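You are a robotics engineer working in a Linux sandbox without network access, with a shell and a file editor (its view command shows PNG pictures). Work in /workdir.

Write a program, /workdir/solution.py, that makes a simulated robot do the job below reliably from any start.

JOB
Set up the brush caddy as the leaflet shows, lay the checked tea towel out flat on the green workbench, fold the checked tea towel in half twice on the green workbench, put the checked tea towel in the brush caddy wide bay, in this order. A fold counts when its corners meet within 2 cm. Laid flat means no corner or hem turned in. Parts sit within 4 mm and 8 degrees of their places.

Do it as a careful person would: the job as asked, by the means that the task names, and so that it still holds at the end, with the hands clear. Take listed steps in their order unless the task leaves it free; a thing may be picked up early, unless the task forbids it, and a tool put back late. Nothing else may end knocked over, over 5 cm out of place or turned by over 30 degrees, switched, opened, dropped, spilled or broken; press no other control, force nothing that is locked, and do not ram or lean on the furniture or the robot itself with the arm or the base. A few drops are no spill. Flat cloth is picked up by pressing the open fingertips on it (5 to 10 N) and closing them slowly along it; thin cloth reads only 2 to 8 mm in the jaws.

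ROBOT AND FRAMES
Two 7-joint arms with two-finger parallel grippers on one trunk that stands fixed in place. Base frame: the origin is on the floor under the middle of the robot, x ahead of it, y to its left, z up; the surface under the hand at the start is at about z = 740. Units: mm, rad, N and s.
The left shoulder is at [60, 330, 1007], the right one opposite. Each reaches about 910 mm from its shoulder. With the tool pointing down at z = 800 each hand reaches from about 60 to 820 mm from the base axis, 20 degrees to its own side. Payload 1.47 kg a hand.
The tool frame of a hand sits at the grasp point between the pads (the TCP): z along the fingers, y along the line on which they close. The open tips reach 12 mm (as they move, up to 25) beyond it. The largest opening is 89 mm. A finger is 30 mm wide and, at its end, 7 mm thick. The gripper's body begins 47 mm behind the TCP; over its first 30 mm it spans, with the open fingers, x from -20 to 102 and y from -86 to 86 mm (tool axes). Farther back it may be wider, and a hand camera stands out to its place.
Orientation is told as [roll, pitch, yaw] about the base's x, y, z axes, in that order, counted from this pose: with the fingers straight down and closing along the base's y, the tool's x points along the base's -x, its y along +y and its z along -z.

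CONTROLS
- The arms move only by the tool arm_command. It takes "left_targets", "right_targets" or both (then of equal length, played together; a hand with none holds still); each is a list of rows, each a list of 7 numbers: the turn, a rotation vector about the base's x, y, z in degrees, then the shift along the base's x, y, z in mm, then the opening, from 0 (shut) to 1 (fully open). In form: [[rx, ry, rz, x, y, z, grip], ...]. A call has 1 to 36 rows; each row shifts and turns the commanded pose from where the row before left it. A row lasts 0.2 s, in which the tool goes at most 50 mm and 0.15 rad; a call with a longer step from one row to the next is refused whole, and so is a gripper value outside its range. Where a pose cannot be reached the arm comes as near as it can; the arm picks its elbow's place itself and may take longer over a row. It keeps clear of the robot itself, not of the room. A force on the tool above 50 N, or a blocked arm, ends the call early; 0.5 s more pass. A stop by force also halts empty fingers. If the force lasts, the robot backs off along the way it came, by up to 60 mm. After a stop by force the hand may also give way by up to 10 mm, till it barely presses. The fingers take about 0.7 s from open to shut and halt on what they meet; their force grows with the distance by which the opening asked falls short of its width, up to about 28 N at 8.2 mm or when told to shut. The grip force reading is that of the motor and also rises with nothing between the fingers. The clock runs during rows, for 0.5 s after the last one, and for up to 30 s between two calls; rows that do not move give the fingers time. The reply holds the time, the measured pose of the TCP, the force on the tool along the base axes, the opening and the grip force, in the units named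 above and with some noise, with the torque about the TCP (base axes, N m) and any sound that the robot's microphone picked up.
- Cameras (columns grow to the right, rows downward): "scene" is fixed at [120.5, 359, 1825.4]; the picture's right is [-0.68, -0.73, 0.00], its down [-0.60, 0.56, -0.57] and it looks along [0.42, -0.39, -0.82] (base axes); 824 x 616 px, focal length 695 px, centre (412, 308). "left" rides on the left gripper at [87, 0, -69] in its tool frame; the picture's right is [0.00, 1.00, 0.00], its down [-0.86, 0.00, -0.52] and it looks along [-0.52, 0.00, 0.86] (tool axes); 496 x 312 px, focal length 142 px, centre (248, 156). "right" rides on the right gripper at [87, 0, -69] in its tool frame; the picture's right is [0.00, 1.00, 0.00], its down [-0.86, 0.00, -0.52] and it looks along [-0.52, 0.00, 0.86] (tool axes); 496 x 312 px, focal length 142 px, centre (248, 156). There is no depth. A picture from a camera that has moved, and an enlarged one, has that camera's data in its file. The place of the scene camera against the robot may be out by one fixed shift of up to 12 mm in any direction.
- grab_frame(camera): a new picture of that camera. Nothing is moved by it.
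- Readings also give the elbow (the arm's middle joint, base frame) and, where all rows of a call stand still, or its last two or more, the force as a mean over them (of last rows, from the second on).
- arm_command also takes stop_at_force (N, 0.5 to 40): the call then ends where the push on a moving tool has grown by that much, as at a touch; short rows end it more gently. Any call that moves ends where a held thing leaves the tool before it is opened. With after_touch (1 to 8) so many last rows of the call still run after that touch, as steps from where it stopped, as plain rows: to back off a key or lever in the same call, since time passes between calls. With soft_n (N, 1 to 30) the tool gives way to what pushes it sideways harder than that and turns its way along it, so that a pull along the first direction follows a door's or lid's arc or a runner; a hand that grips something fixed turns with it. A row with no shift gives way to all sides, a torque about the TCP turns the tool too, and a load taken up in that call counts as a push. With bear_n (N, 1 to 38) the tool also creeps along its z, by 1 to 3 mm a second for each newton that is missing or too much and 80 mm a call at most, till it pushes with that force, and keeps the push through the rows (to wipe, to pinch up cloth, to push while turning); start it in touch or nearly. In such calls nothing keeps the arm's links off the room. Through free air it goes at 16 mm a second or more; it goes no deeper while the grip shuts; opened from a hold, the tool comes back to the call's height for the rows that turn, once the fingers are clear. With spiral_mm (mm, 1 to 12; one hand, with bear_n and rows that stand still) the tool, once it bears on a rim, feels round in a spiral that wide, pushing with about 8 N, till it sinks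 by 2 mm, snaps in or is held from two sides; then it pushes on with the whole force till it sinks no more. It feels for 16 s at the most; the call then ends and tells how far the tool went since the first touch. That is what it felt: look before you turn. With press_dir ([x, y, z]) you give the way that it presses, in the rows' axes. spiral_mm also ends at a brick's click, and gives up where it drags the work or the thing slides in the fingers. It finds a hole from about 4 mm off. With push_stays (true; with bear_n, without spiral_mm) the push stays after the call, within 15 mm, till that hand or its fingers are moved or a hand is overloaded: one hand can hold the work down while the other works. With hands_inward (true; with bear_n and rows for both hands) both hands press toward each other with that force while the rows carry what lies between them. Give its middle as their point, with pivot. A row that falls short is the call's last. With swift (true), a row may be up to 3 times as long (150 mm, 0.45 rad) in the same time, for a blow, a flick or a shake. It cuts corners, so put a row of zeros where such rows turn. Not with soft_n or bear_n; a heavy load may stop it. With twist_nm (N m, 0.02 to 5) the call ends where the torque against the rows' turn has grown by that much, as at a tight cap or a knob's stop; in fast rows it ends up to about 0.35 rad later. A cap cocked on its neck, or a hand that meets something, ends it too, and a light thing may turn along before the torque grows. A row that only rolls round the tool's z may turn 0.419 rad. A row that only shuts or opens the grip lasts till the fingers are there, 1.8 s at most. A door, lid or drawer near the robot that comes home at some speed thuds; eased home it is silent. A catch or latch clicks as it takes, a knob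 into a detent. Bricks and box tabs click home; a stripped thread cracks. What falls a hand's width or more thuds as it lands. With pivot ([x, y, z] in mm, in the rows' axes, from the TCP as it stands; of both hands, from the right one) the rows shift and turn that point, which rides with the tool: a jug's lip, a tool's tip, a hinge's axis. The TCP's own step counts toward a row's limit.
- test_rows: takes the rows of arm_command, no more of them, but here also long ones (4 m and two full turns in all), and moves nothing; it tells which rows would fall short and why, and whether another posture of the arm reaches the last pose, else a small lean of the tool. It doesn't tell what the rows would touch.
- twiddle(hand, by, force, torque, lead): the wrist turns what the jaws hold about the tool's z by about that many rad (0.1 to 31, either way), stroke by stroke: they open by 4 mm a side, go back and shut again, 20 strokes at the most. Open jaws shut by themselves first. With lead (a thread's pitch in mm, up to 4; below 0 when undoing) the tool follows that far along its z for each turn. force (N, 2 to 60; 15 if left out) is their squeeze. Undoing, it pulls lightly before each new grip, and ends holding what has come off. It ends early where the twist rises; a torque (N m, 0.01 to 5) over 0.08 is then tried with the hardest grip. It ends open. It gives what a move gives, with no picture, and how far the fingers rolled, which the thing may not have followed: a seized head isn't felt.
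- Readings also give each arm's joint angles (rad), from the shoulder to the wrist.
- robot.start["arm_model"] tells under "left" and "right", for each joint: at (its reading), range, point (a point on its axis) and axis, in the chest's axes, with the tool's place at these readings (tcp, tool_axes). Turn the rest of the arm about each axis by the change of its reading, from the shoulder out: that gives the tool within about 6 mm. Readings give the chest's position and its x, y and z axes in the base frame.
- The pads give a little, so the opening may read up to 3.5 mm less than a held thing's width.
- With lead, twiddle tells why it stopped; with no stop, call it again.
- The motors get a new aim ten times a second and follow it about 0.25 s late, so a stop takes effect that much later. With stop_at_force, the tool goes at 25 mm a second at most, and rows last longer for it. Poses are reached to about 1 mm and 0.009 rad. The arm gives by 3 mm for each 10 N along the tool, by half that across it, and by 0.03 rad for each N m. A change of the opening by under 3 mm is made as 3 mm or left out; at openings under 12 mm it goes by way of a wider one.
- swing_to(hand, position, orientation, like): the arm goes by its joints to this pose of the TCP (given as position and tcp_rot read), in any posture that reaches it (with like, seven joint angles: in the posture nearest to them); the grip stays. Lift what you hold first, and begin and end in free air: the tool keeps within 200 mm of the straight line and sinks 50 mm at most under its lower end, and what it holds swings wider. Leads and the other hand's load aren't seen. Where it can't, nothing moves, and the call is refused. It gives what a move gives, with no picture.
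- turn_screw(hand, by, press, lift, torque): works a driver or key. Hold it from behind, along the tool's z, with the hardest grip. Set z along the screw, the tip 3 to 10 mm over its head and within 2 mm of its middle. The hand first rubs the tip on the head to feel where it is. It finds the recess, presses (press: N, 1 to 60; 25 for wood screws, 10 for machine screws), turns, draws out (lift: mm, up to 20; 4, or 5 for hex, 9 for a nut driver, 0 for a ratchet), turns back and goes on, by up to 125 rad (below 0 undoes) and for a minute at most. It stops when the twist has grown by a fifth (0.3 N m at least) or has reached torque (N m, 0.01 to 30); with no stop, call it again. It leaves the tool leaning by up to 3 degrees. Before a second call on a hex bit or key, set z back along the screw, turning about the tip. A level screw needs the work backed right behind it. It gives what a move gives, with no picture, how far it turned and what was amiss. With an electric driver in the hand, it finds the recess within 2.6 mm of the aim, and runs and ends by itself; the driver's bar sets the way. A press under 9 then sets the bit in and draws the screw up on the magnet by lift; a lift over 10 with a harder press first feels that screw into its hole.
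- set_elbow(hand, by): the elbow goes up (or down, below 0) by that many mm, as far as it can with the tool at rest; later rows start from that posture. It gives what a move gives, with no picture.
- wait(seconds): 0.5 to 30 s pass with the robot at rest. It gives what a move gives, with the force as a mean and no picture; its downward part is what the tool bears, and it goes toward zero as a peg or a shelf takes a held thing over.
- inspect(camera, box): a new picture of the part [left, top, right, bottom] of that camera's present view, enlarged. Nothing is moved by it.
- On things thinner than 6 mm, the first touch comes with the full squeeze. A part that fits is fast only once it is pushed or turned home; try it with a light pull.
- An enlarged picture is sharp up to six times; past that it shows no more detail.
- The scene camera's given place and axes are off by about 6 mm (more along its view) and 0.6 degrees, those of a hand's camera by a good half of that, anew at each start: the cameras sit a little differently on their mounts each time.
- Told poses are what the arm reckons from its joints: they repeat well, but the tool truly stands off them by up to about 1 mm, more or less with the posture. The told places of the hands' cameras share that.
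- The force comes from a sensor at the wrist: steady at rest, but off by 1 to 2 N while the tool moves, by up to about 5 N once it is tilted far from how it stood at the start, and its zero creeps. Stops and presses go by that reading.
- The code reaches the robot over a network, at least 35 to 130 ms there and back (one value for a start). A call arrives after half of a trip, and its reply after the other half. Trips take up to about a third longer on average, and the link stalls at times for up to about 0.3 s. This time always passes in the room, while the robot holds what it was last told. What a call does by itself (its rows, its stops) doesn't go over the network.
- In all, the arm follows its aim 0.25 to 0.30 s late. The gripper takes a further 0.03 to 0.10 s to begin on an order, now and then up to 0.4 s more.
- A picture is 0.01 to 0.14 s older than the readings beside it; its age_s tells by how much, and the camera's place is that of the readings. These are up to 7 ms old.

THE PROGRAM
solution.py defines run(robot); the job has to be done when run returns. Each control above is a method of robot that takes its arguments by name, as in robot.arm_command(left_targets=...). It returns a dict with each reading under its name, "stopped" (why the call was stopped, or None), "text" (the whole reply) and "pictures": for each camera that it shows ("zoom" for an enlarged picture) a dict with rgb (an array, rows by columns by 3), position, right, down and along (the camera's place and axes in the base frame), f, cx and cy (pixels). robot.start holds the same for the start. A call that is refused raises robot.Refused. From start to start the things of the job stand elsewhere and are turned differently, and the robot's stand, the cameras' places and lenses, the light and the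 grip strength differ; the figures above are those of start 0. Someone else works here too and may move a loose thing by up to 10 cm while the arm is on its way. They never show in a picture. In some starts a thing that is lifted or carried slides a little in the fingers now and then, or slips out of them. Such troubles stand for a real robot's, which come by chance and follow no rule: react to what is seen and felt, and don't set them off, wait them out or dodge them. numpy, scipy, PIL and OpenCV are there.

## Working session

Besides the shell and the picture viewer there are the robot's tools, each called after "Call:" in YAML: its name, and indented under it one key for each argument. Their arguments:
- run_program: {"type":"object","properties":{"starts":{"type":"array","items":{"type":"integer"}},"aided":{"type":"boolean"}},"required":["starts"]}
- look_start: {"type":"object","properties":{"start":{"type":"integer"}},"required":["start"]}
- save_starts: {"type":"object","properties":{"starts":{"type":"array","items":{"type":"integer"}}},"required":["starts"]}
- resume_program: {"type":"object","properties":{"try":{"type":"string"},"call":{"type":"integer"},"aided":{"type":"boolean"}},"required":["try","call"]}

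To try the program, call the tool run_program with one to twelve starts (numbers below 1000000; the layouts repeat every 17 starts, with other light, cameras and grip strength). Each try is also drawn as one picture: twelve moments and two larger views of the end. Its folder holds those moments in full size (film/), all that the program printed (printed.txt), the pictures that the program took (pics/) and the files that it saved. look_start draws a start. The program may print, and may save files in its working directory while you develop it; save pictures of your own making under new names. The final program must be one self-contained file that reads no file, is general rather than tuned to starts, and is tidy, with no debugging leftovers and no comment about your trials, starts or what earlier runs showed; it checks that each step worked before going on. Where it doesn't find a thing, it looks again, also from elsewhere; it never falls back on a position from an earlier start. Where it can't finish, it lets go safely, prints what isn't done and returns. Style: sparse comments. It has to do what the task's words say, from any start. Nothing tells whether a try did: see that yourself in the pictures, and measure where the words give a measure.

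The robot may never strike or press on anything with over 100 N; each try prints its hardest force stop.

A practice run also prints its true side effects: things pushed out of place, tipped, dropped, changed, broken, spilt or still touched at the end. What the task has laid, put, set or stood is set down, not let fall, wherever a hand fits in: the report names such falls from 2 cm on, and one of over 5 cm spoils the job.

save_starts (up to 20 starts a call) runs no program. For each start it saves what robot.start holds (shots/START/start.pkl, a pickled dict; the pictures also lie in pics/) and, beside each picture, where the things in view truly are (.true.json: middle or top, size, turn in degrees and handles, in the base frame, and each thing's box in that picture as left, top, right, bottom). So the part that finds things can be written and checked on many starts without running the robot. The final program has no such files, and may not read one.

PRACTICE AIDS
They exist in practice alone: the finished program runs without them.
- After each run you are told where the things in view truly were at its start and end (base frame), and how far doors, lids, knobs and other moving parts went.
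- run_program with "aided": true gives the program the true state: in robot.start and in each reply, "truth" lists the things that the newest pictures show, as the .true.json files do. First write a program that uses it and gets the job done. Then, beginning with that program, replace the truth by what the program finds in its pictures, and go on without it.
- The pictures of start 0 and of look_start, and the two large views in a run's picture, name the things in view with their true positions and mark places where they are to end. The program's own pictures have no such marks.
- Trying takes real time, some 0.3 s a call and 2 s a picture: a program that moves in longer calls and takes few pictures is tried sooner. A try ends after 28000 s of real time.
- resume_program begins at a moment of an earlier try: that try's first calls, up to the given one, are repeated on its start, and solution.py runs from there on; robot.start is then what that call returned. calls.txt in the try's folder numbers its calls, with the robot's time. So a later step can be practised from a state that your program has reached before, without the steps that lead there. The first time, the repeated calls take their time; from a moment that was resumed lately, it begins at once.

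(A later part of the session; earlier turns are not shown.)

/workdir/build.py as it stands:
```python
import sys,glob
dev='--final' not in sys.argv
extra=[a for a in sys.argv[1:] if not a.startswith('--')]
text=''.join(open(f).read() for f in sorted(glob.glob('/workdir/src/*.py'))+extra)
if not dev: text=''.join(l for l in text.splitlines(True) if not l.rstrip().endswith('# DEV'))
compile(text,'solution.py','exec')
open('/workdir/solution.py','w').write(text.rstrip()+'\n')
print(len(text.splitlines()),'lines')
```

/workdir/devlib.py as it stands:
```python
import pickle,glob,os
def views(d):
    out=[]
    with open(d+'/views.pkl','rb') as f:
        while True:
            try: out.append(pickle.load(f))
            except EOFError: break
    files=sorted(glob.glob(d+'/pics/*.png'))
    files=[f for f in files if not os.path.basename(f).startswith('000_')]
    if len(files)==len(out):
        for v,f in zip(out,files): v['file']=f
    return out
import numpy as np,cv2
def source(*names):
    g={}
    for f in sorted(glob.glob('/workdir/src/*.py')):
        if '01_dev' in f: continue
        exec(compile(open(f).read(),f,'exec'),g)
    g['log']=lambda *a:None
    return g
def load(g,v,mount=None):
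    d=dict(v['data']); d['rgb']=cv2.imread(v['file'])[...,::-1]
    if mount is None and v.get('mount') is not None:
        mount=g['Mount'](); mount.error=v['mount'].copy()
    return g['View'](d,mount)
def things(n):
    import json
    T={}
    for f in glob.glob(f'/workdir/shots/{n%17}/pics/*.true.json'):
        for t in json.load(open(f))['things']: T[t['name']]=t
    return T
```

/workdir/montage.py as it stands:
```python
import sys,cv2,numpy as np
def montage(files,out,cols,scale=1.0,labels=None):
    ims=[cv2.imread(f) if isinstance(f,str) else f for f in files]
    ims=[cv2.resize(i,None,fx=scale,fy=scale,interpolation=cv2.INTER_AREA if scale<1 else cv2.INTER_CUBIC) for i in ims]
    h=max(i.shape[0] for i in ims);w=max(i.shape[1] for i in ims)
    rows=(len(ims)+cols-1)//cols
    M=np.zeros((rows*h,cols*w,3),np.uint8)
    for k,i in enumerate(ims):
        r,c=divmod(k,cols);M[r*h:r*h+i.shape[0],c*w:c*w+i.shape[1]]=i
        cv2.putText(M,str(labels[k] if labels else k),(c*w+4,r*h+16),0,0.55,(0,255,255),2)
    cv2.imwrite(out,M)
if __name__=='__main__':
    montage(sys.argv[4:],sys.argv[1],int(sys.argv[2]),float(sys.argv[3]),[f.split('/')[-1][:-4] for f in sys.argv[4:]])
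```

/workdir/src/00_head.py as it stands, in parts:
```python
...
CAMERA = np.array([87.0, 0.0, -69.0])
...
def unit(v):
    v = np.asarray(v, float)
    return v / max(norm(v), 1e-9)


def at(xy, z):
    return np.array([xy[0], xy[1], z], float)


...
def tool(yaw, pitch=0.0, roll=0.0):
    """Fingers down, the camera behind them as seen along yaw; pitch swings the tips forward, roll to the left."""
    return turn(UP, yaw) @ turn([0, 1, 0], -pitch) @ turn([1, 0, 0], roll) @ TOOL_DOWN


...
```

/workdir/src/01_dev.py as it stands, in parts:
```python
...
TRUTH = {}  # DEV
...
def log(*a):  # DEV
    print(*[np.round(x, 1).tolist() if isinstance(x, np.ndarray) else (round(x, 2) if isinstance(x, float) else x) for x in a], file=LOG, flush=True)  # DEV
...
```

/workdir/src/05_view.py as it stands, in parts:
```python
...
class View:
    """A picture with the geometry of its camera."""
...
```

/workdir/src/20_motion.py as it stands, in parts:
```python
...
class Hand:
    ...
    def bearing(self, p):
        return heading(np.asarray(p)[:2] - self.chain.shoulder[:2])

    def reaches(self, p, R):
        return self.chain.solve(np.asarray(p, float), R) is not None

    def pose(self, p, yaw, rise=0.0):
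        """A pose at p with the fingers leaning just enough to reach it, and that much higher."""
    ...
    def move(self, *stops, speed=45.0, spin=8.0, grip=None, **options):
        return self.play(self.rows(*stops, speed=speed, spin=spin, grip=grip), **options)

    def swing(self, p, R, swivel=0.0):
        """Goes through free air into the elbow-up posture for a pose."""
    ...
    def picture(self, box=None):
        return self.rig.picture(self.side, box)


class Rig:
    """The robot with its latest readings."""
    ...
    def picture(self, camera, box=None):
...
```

View /workdir/tmp/a.png

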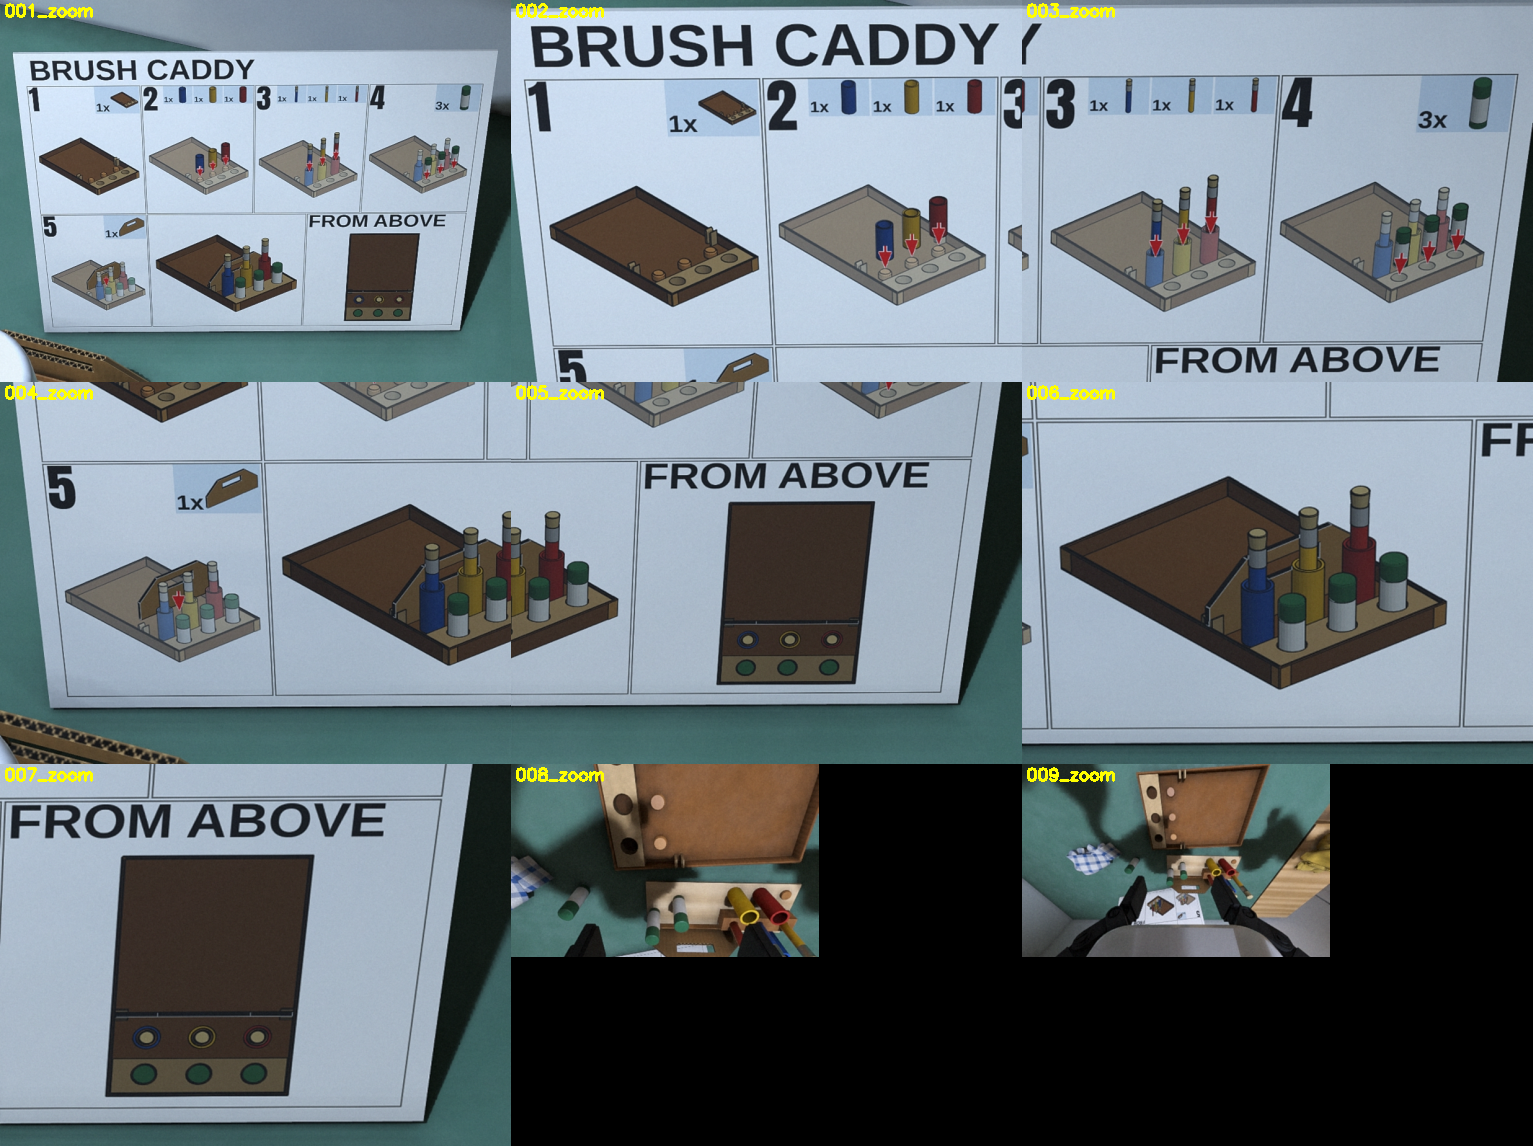

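```bash
cd /workdir; cat > exp/s1.py <<'E'
def which(robot):
    import os
    return int(os.getcwd().split('start')[-1])
def zoom_at(hand, point, width):
    c = View(hand.rig.robot.start['pictures'][hand.side])
    local = (np.asarray(point,float) - hand.p) @ hand.R - CAMERA
    A = np.array([[0,1,0],[-0.856,0,-0.517],[-0.517,0,0.856]]) @ local
    uv = c.centre + c.f*A[:2]/A[2]
    h = width*312/496
    u = np.clip(uv[0]-width/2,0,496-width); v=np.clip(uv[1]-h/2,0,312-h)
    return hand.picture([u,v,u+width,v+h])
def wide(hand, eye, yaw, pitch=-13):
    R=tool(yaw,pitch); p=np.array(eye,float)-R@CAMERA
    log('wide',hand.side,hand.reaches(p,R))
    hand.move((p,R))
    return [hand.picture([u, v, u + 149, v + 94]) for u in (100, 247) for v in (0, 90)]
def run(robot):
    rig=Rig(robot); L,R=rig.left,rig.right
    ALL={}
    def keep():
        for t in TRUTH.get('all',[]): ALL[(t['name'],tuple(t.get('centre',t.get('top'))))]=t
    p=np.array([400,-250,1120.]); R.swing(p,tool(180,-13),0.3)
    p=np.array([400,300,1120.]); L.swing(p,tool(180,-13),-0.3)
    TRUTH['tag']='wideL'; wide(L,(520,150,1210),180); keep()
    L.move((np.array([330,400,1100.]),tool(180)))
    TRUTH['tag']='wideR1'; wide(R,(450,-330,1210),180); keep()
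    TRUTH['tag']='wideR2'; wide(R,(520,-80,1210),180); keep()
    rig.picture('right'); keep()
    json.dump(list(ALL.values()),open('truth.json','w'))
    c=TRUTH['brush caddy']; b=TRUTH['brush caddy wide bay']
    ax=unit(np.array(c['centre'][:2])-b['top'][:2]); mid=at(np.array(c['centre'][:2])+ax*100,770)
    for off,pitch in ((180,-13),(90,0),(270,0),(180,20)):
        yaw=R.bearing(mid)+off; Rm=tool(yaw,pitch)
        eye=mid-250*(Rm@unit([-0.25,0,1]))
        log('cal',R.reaches(eye-Rm@CAMERA,Rm),eye-Rm@CAMERA)
        R.move((eye-Rm@CAMERA,Rm)); TRUTH['tag']='cal'; zoom_at(R,mid,150)
    for t in sorted([t for t in ALL.values() if any(k in t['name'] for k in('tube','stencil','paste','handle'))],key=lambda t:t['centre'][1]):
        top=at(t['centre'],t['foot_top_z'][1]); p=at(top,max(top[2]+90,915))
        yaw=R.bearing(p)+(180 if 'handle' not in t['name'] else 90)
        if top[0]>600 and top[1]<-50: yaw=90
        R.move(R.pose(p,yaw)); TRUTH['tag']='hover '+t['name']+' %d %d'%tuple(top[:2]); zoom_at(R,t['centre'],165 if 'handle' not in t['name'] else 260)
    t=TRUTH.get('caddy leaflet')
    if t:
        R.move(at(R.p,1000),(np.array([450,-250,1050.]),tool(180,75)))
        TRUTH['tag']='leaf'; zoom_at(R,t['centre'],200)
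E
python3 build.py exp/s1.py
```

```text
786 lines
```

Call:
run_program:
  starts: [0,3]
  aided: true

```text
start 0: the program ran to its end; ended at 52 s after 49 calls; force stops 0; side effects: none; picture: runs/024_start0/film.png
truly, at the start (base frame, mm): brush caddy middle [373.0, -60.0, 760.0], turned -93.0 degrees; caddy handle middle [628.0, -101.0, 791.0], turned -89.0 degrees; red tube middle [538.0, 24.0, 783.0], turned -89.0 degrees; red stencil brush middle [593.0, -25.0, 811.0], turned -89.0 degrees; paste stick middle [549.0, -78.0, 787.0], turned -89.0 degrees; yellow tube middle [539.0, -26.0, 783.0], turned -89.0 degrees; yellow stencil brush middle [591.0, 75.0, 811.0], turned -89.0 degrees; paste stick middle [573.0, -131.0, 787.0], turned -131.0 degrees; blue tube middle [695.0, 72.0, 754.0], turned -91.0 degrees; blue stencil brush middle [592.0, 25.0, 811.0], turned -89.0 degrees; paste stick middle [555.0, -242.0, 752.0], turned -175.0 degrees; checked tea towel middle [547.0, -355.0, 762.0], its own corners [[506.0, -242.0, 741.0], [490.0, -346.0, 741.0], [536.0, -460.0, 741.0], [560.0, -295.0, 748.0]], 20% lying open; green workbench top [648.0, -298.0, 740.0], turned -90.0 degrees; brush caddy wide bay top [376.0, -5.0, 748.0], turned -93.0 degrees; brush board middle [579.0, -50.0, 758.0], turned -89.0 degrees; small yellow t-shirt middle [519.0, 437.0, 772.0], its own corners (two of the hem, then the upper outer ends) [[428.0, 407.0, 746.0], [515.0, 399.0, 742.0], [593.0, 366.0, 743.0], [487.0, 532.0, 741.0]], the middle of its top edge [608.0, 483.0, 747.0], 23% lying open
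truly, at the end (base frame, mm): brush caddy middle [373.0, -60.0, 760.0], turned -93.0 degrees; caddy handle middle [628.0, -101.0, 791.0], turned -89.0 degrees; red tube middle [538.0, 24.0, 783.0], turned -89.0 degrees; red stencil brush middle [593.0, -25.0, 811.0], turned -89.0 degrees; paste stick middle [549.0, -78.0, 787.0], turned -89.0 degrees; yellow tube middle [539.0, -26.0, 783.0], turned -89.0 degrees; yellow stencil brush middle [591.0, 75.0, 811.0], turned -89.0 degrees; paste stick middle [573.0, -131.0, 787.0], turned -131.0 degrees; blue tube middle [695.0, 72.0, 754.0], turned -91.0 degrees; blue stencil brush middle [592.0, 25.0, 811.0], turned -89.0 degrees; paste stick middle [555.0, -242.0, 752.0], turned -175.0 degrees; checked tea towel middle [547.0, -355.0, 762.0], its own corners [[506.0, -242.0, 741.0], [490.0, -346.0, 741.0], [536.0, -460.0, 741.0], [560.0, -295.0, 748.0]], 20% lying open; green workbench top [648.0, -298.0, 740.0], turned -90.0 degrees; brush caddy wide bay top [376.0, -5.0, 748.0], turned -93.0 degrees; small yellow t-shirt middle [519.0, 437.0, 772.0], its own corners (two of the hem, then the upper outer ends) [[428.0, 407.0, 746.0], [515.0, 399.0, 742.0], [593.0, 366.0, 743.0], [487.0, 532.0, 741.0]], the middle of its top edge [608.0, 483.0, 747.0], 23% lying open; caddy leaflet middle [770.0, -174.0, 873.0], turned -88.0 degrees

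start 3: the program ran to its end; ended at 52 s after 49 calls; force stops 0; side effects: none; picture: runs/024_start3/film.png
truly, at the start (base frame, mm): brush caddy middle [335.0, -114.0, 760.0], turned -89.0 degrees; caddy handle middle [578.0, -140.0, 791.0], turned -93.0 degrees; red tube middle [496.0, -10.0, 783.0], turned -93.0 degrees; red stencil brush middle [548.0, -62.0, 811.0], turned -93.0 degrees; paste stick middle [597.0, 36.0, 787.0], turned 62.0 degrees; yellow tube middle [494.0, -60.0, 783.0], turned -93.0 degrees; yellow stencil brush middle [552.0, 38.0, 811.0], turned -93.0 degrees; paste stick middle [533.0, -120.0, 787.0], turned 26.0 degrees; blue tube middle [533.0, -229.0, 783.0], turned 145.0 degrees; blue stencil brush middle [550.0, -12.0, 811.0], turned -93.0 degrees; paste stick middle [473.0, -302.0, 781.0], turned 68.0 degrees; checked tea towel middle [395.0, -482.0, 762.0], its own corners [[369.0, -366.0, 741.0], [351.0, -477.0, 741.0], [389.0, -580.0, 741.0], [406.0, -409.0, 747.0]], 18% lying open; green workbench top [598.0, -348.0, 740.0], turned -90.0 degrees; brush caddy wide bay top [334.0, -59.0, 748.0], turned -89.0 degrees; brush board middle [533.0, -86.0, 758.0], turned -93.0 degrees; small yellow t-shirt middle [469.0, 387.0, 772.0], its own corners (two of the hem, then the upper outer ends) [[378.0, 357.0, 746.0], [465.0, 349.0, 742.0], [543.0, 316.0, 743.0], [437.0, 482.0, 741.0]], the middle of its top edge [558.0, 433.0, 747.0], 23% lying open
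truly, at the end (base frame, mm): brush caddy middle [335.0, -114.0, 760.0], turned -89.0 degrees; caddy handle middle [578.0, -140.0, 791.0], turned -93.0 degrees; red tube middle [496.0, -10.0, 783.0], turned -93.0 degrees; red stencil brush middle [548.0, -62.0, 811.0], turned -93.0 degrees; paste stick middle [597.0, 36.0, 787.0], turned 62.0 degrees; yellow tube middle [494.0, -60.0, 783.0], turned -93.0 degrees; yellow stencil brush middle [552.0, 38.0, 811.0], turned -93.0 degrees; paste stick middle [533.0, -120.0, 787.0], turned 26.0 degrees; blue tube middle [533.0, -229.0, 783.0], turned 145.0 degrees; blue stencil brush middle [550.0, -12.0, 811.0], turned -93.0 degrees; paste stick middle [473.0, -302.0, 781.0], turned 68.0 degrees; checked tea towel middle [395.0, -482.0, 762.0], its own corners [[369.0, -366.0, 741.0], [351.0, -477.0, 741.0], [389.0, -580.0, 741.0], [406.0, -409.0, 747.0]], 18% lying open; green workbench top [598.0, -348.0, 740.0], turned -90.0 degrees; brush caddy wide bay top [334.0, -59.0, 748.0], turned -89.0 degrees; small yellow t-shirt middle [469.0, 387.0, 772.0], its own corners (two of the hem, then the upper outer ends) [[378.0, 357.0, 746.0], [465.0, 349.0, 742.0], [543.0, 316.0, 743.0], [437.0, 482.0, 741.0]], the middle of its top edge [558.0, 433.0, 747.0], 23% lying open; brush board middle [533.0, -86.0, 758.0], turned -93.0 degrees
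```

```bash
cd /workdir; grep -v "^   \." runs/024_start3/log.txt; grep -c "out of reach" runs/024_*/log.txt; python3 montage.py tmp/a.png 4 0.9 $(ls runs/024_start3/pics/*zoom.png | tail -15)
```

```text
wide left True
wide right True
wide right True
cal False [277.1, -239.0, 933.2]
cal True [326.6, -189.7, 943.5]
cal True [347.0, -238.3, 943.5]
cal True [368.7, -200.6, 942.1]
runs/024_start0/log.txt:0
runs/024_start3/log.txt:0
```

View /workdir/tmp/a.png

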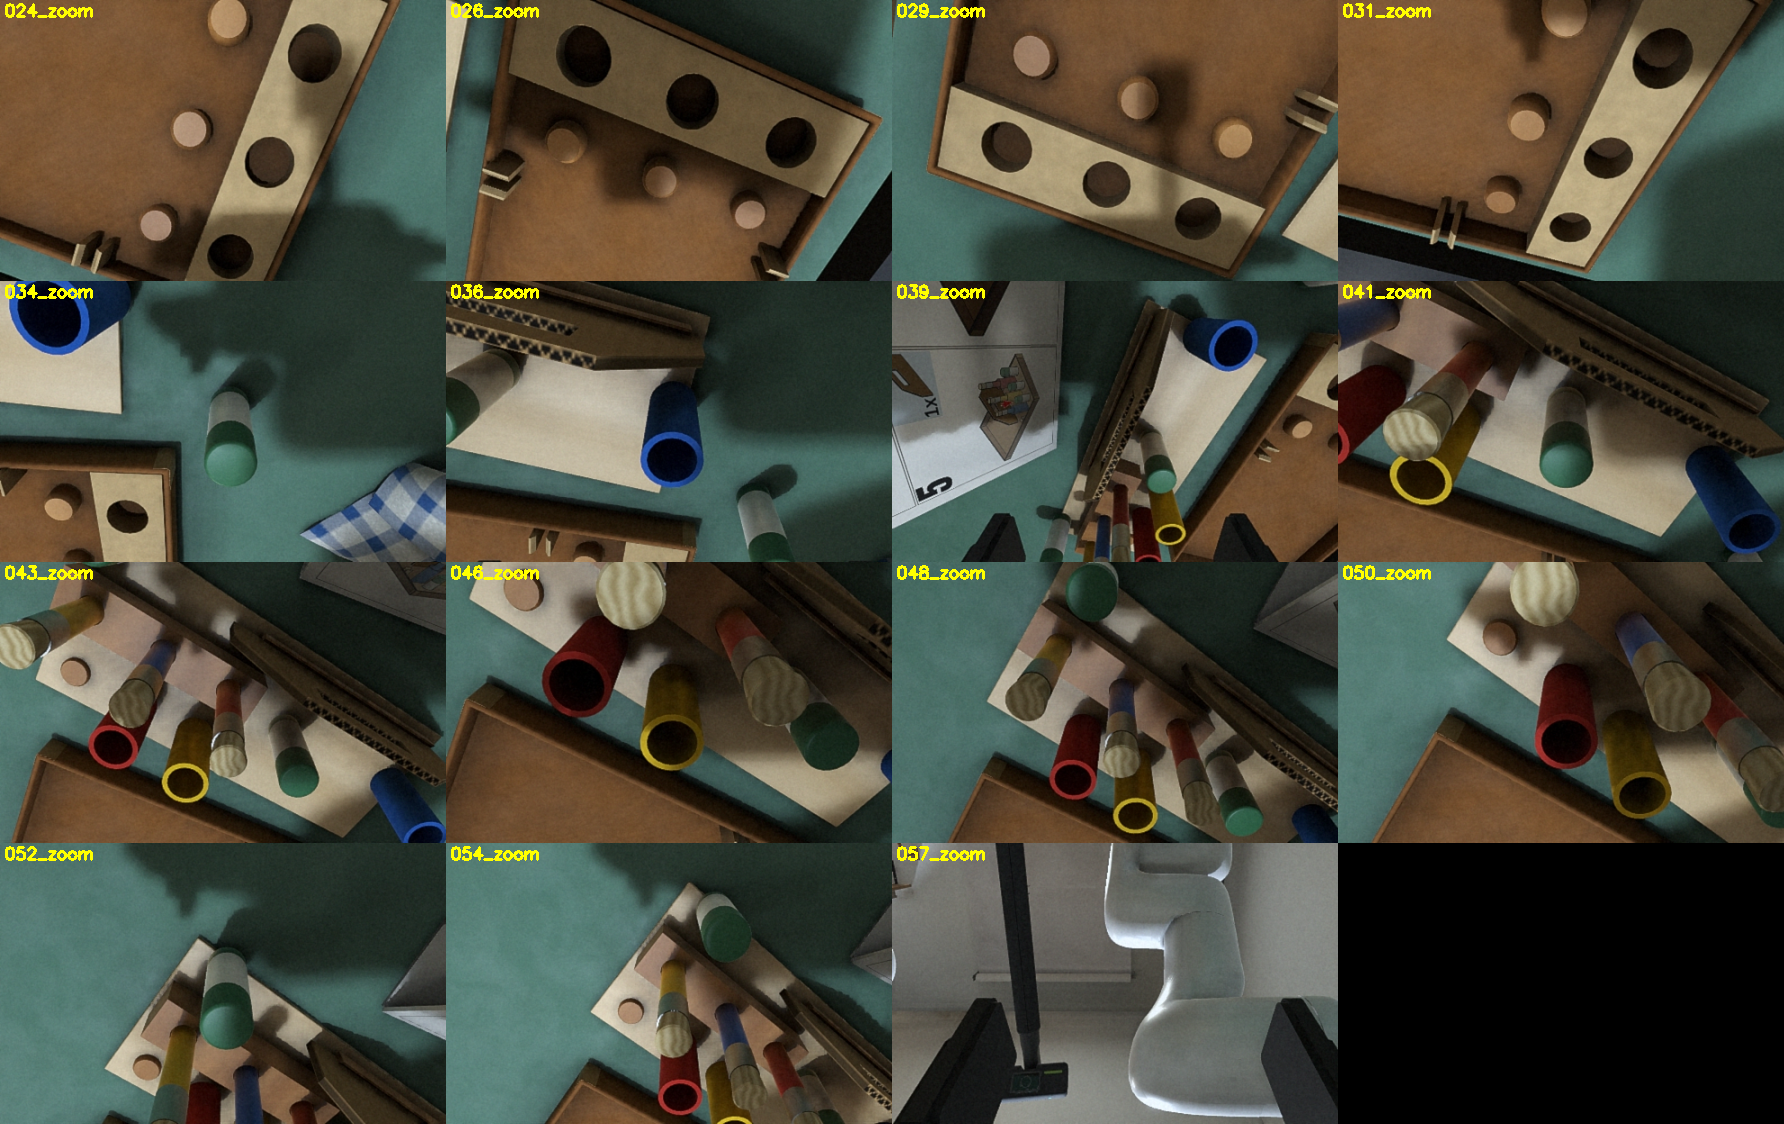

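```bash
cd /workdir; cat > tmp/w.py <<'E'
import sys; sys.path.insert(0,'/workdir')
import devlib,cv2,numpy as np
from montage import montage
ims=[]
for d in sys.argv[1:]:
    V=devlib.views(d)
    for tag in ('wideL','wideR1','wideR2'):
        t=[cv2.imread(v['file']) for v in V if v['tag']==tag][:4]
        ims.append(np.hstack([np.vstack([t[0][:299],t[1]]),np.vstack([t[2][:299],t[3]])]))
montage(ims,'tmp/a.png',2,0.9)
E
python3 tmp/w.py runs/024_start0 runs/024_start3
```

```text
(no output)
```

View /workdir/tmp/a.png

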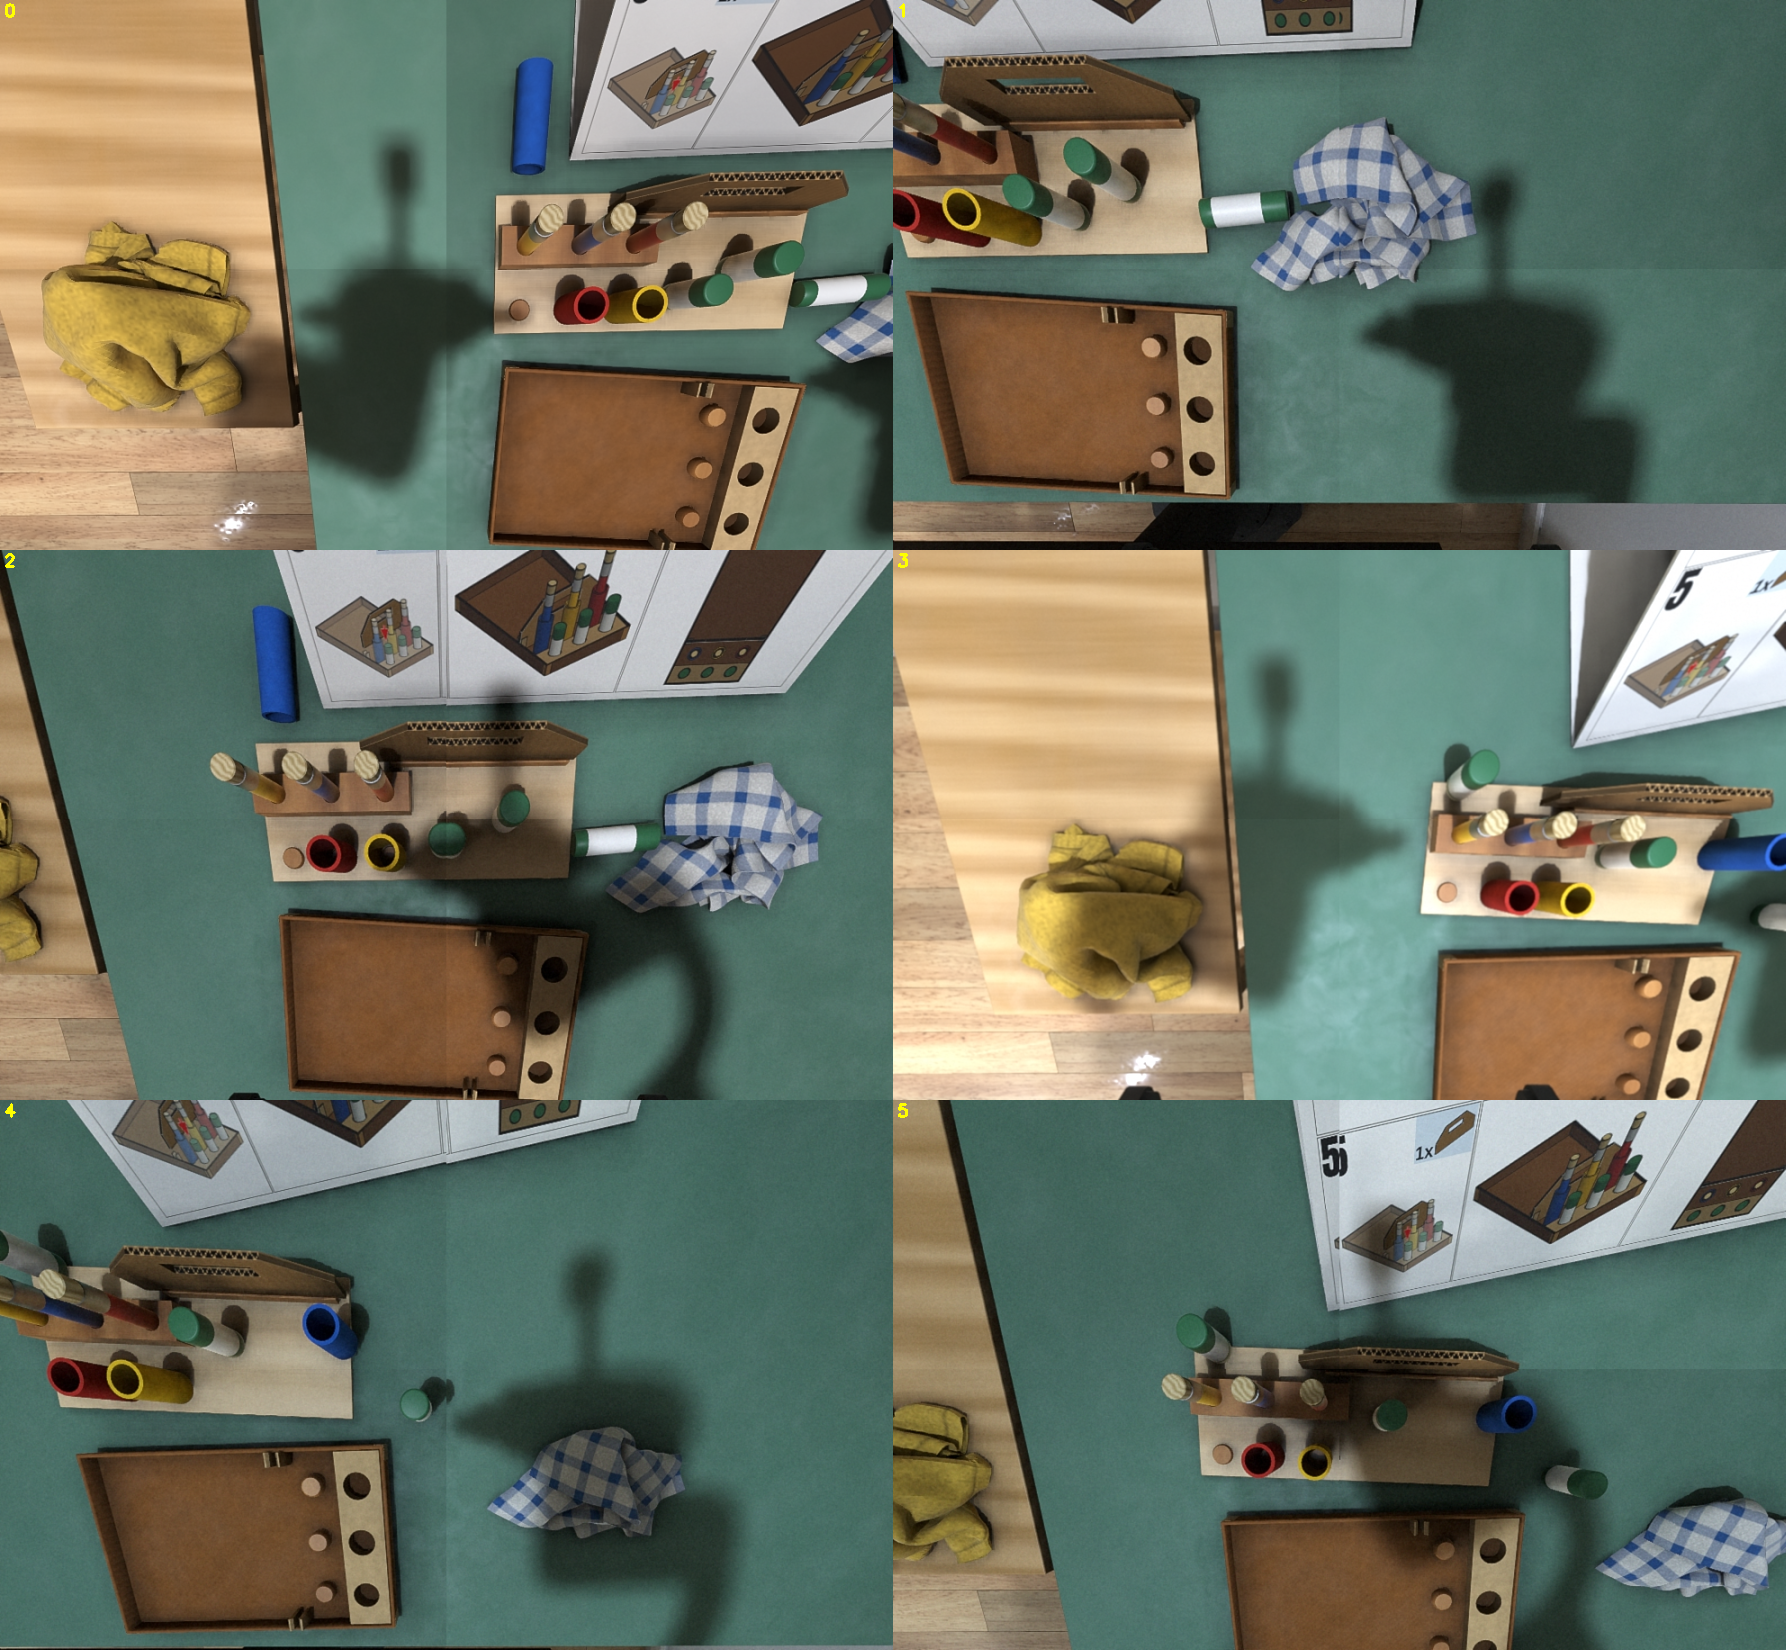

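```bash
cd /workdir; sed -i 's/tool(180,75)/tool(180,-75)/' exp/s1.py; python3 build.py exp/s1.py
```

```text
786 lines
```

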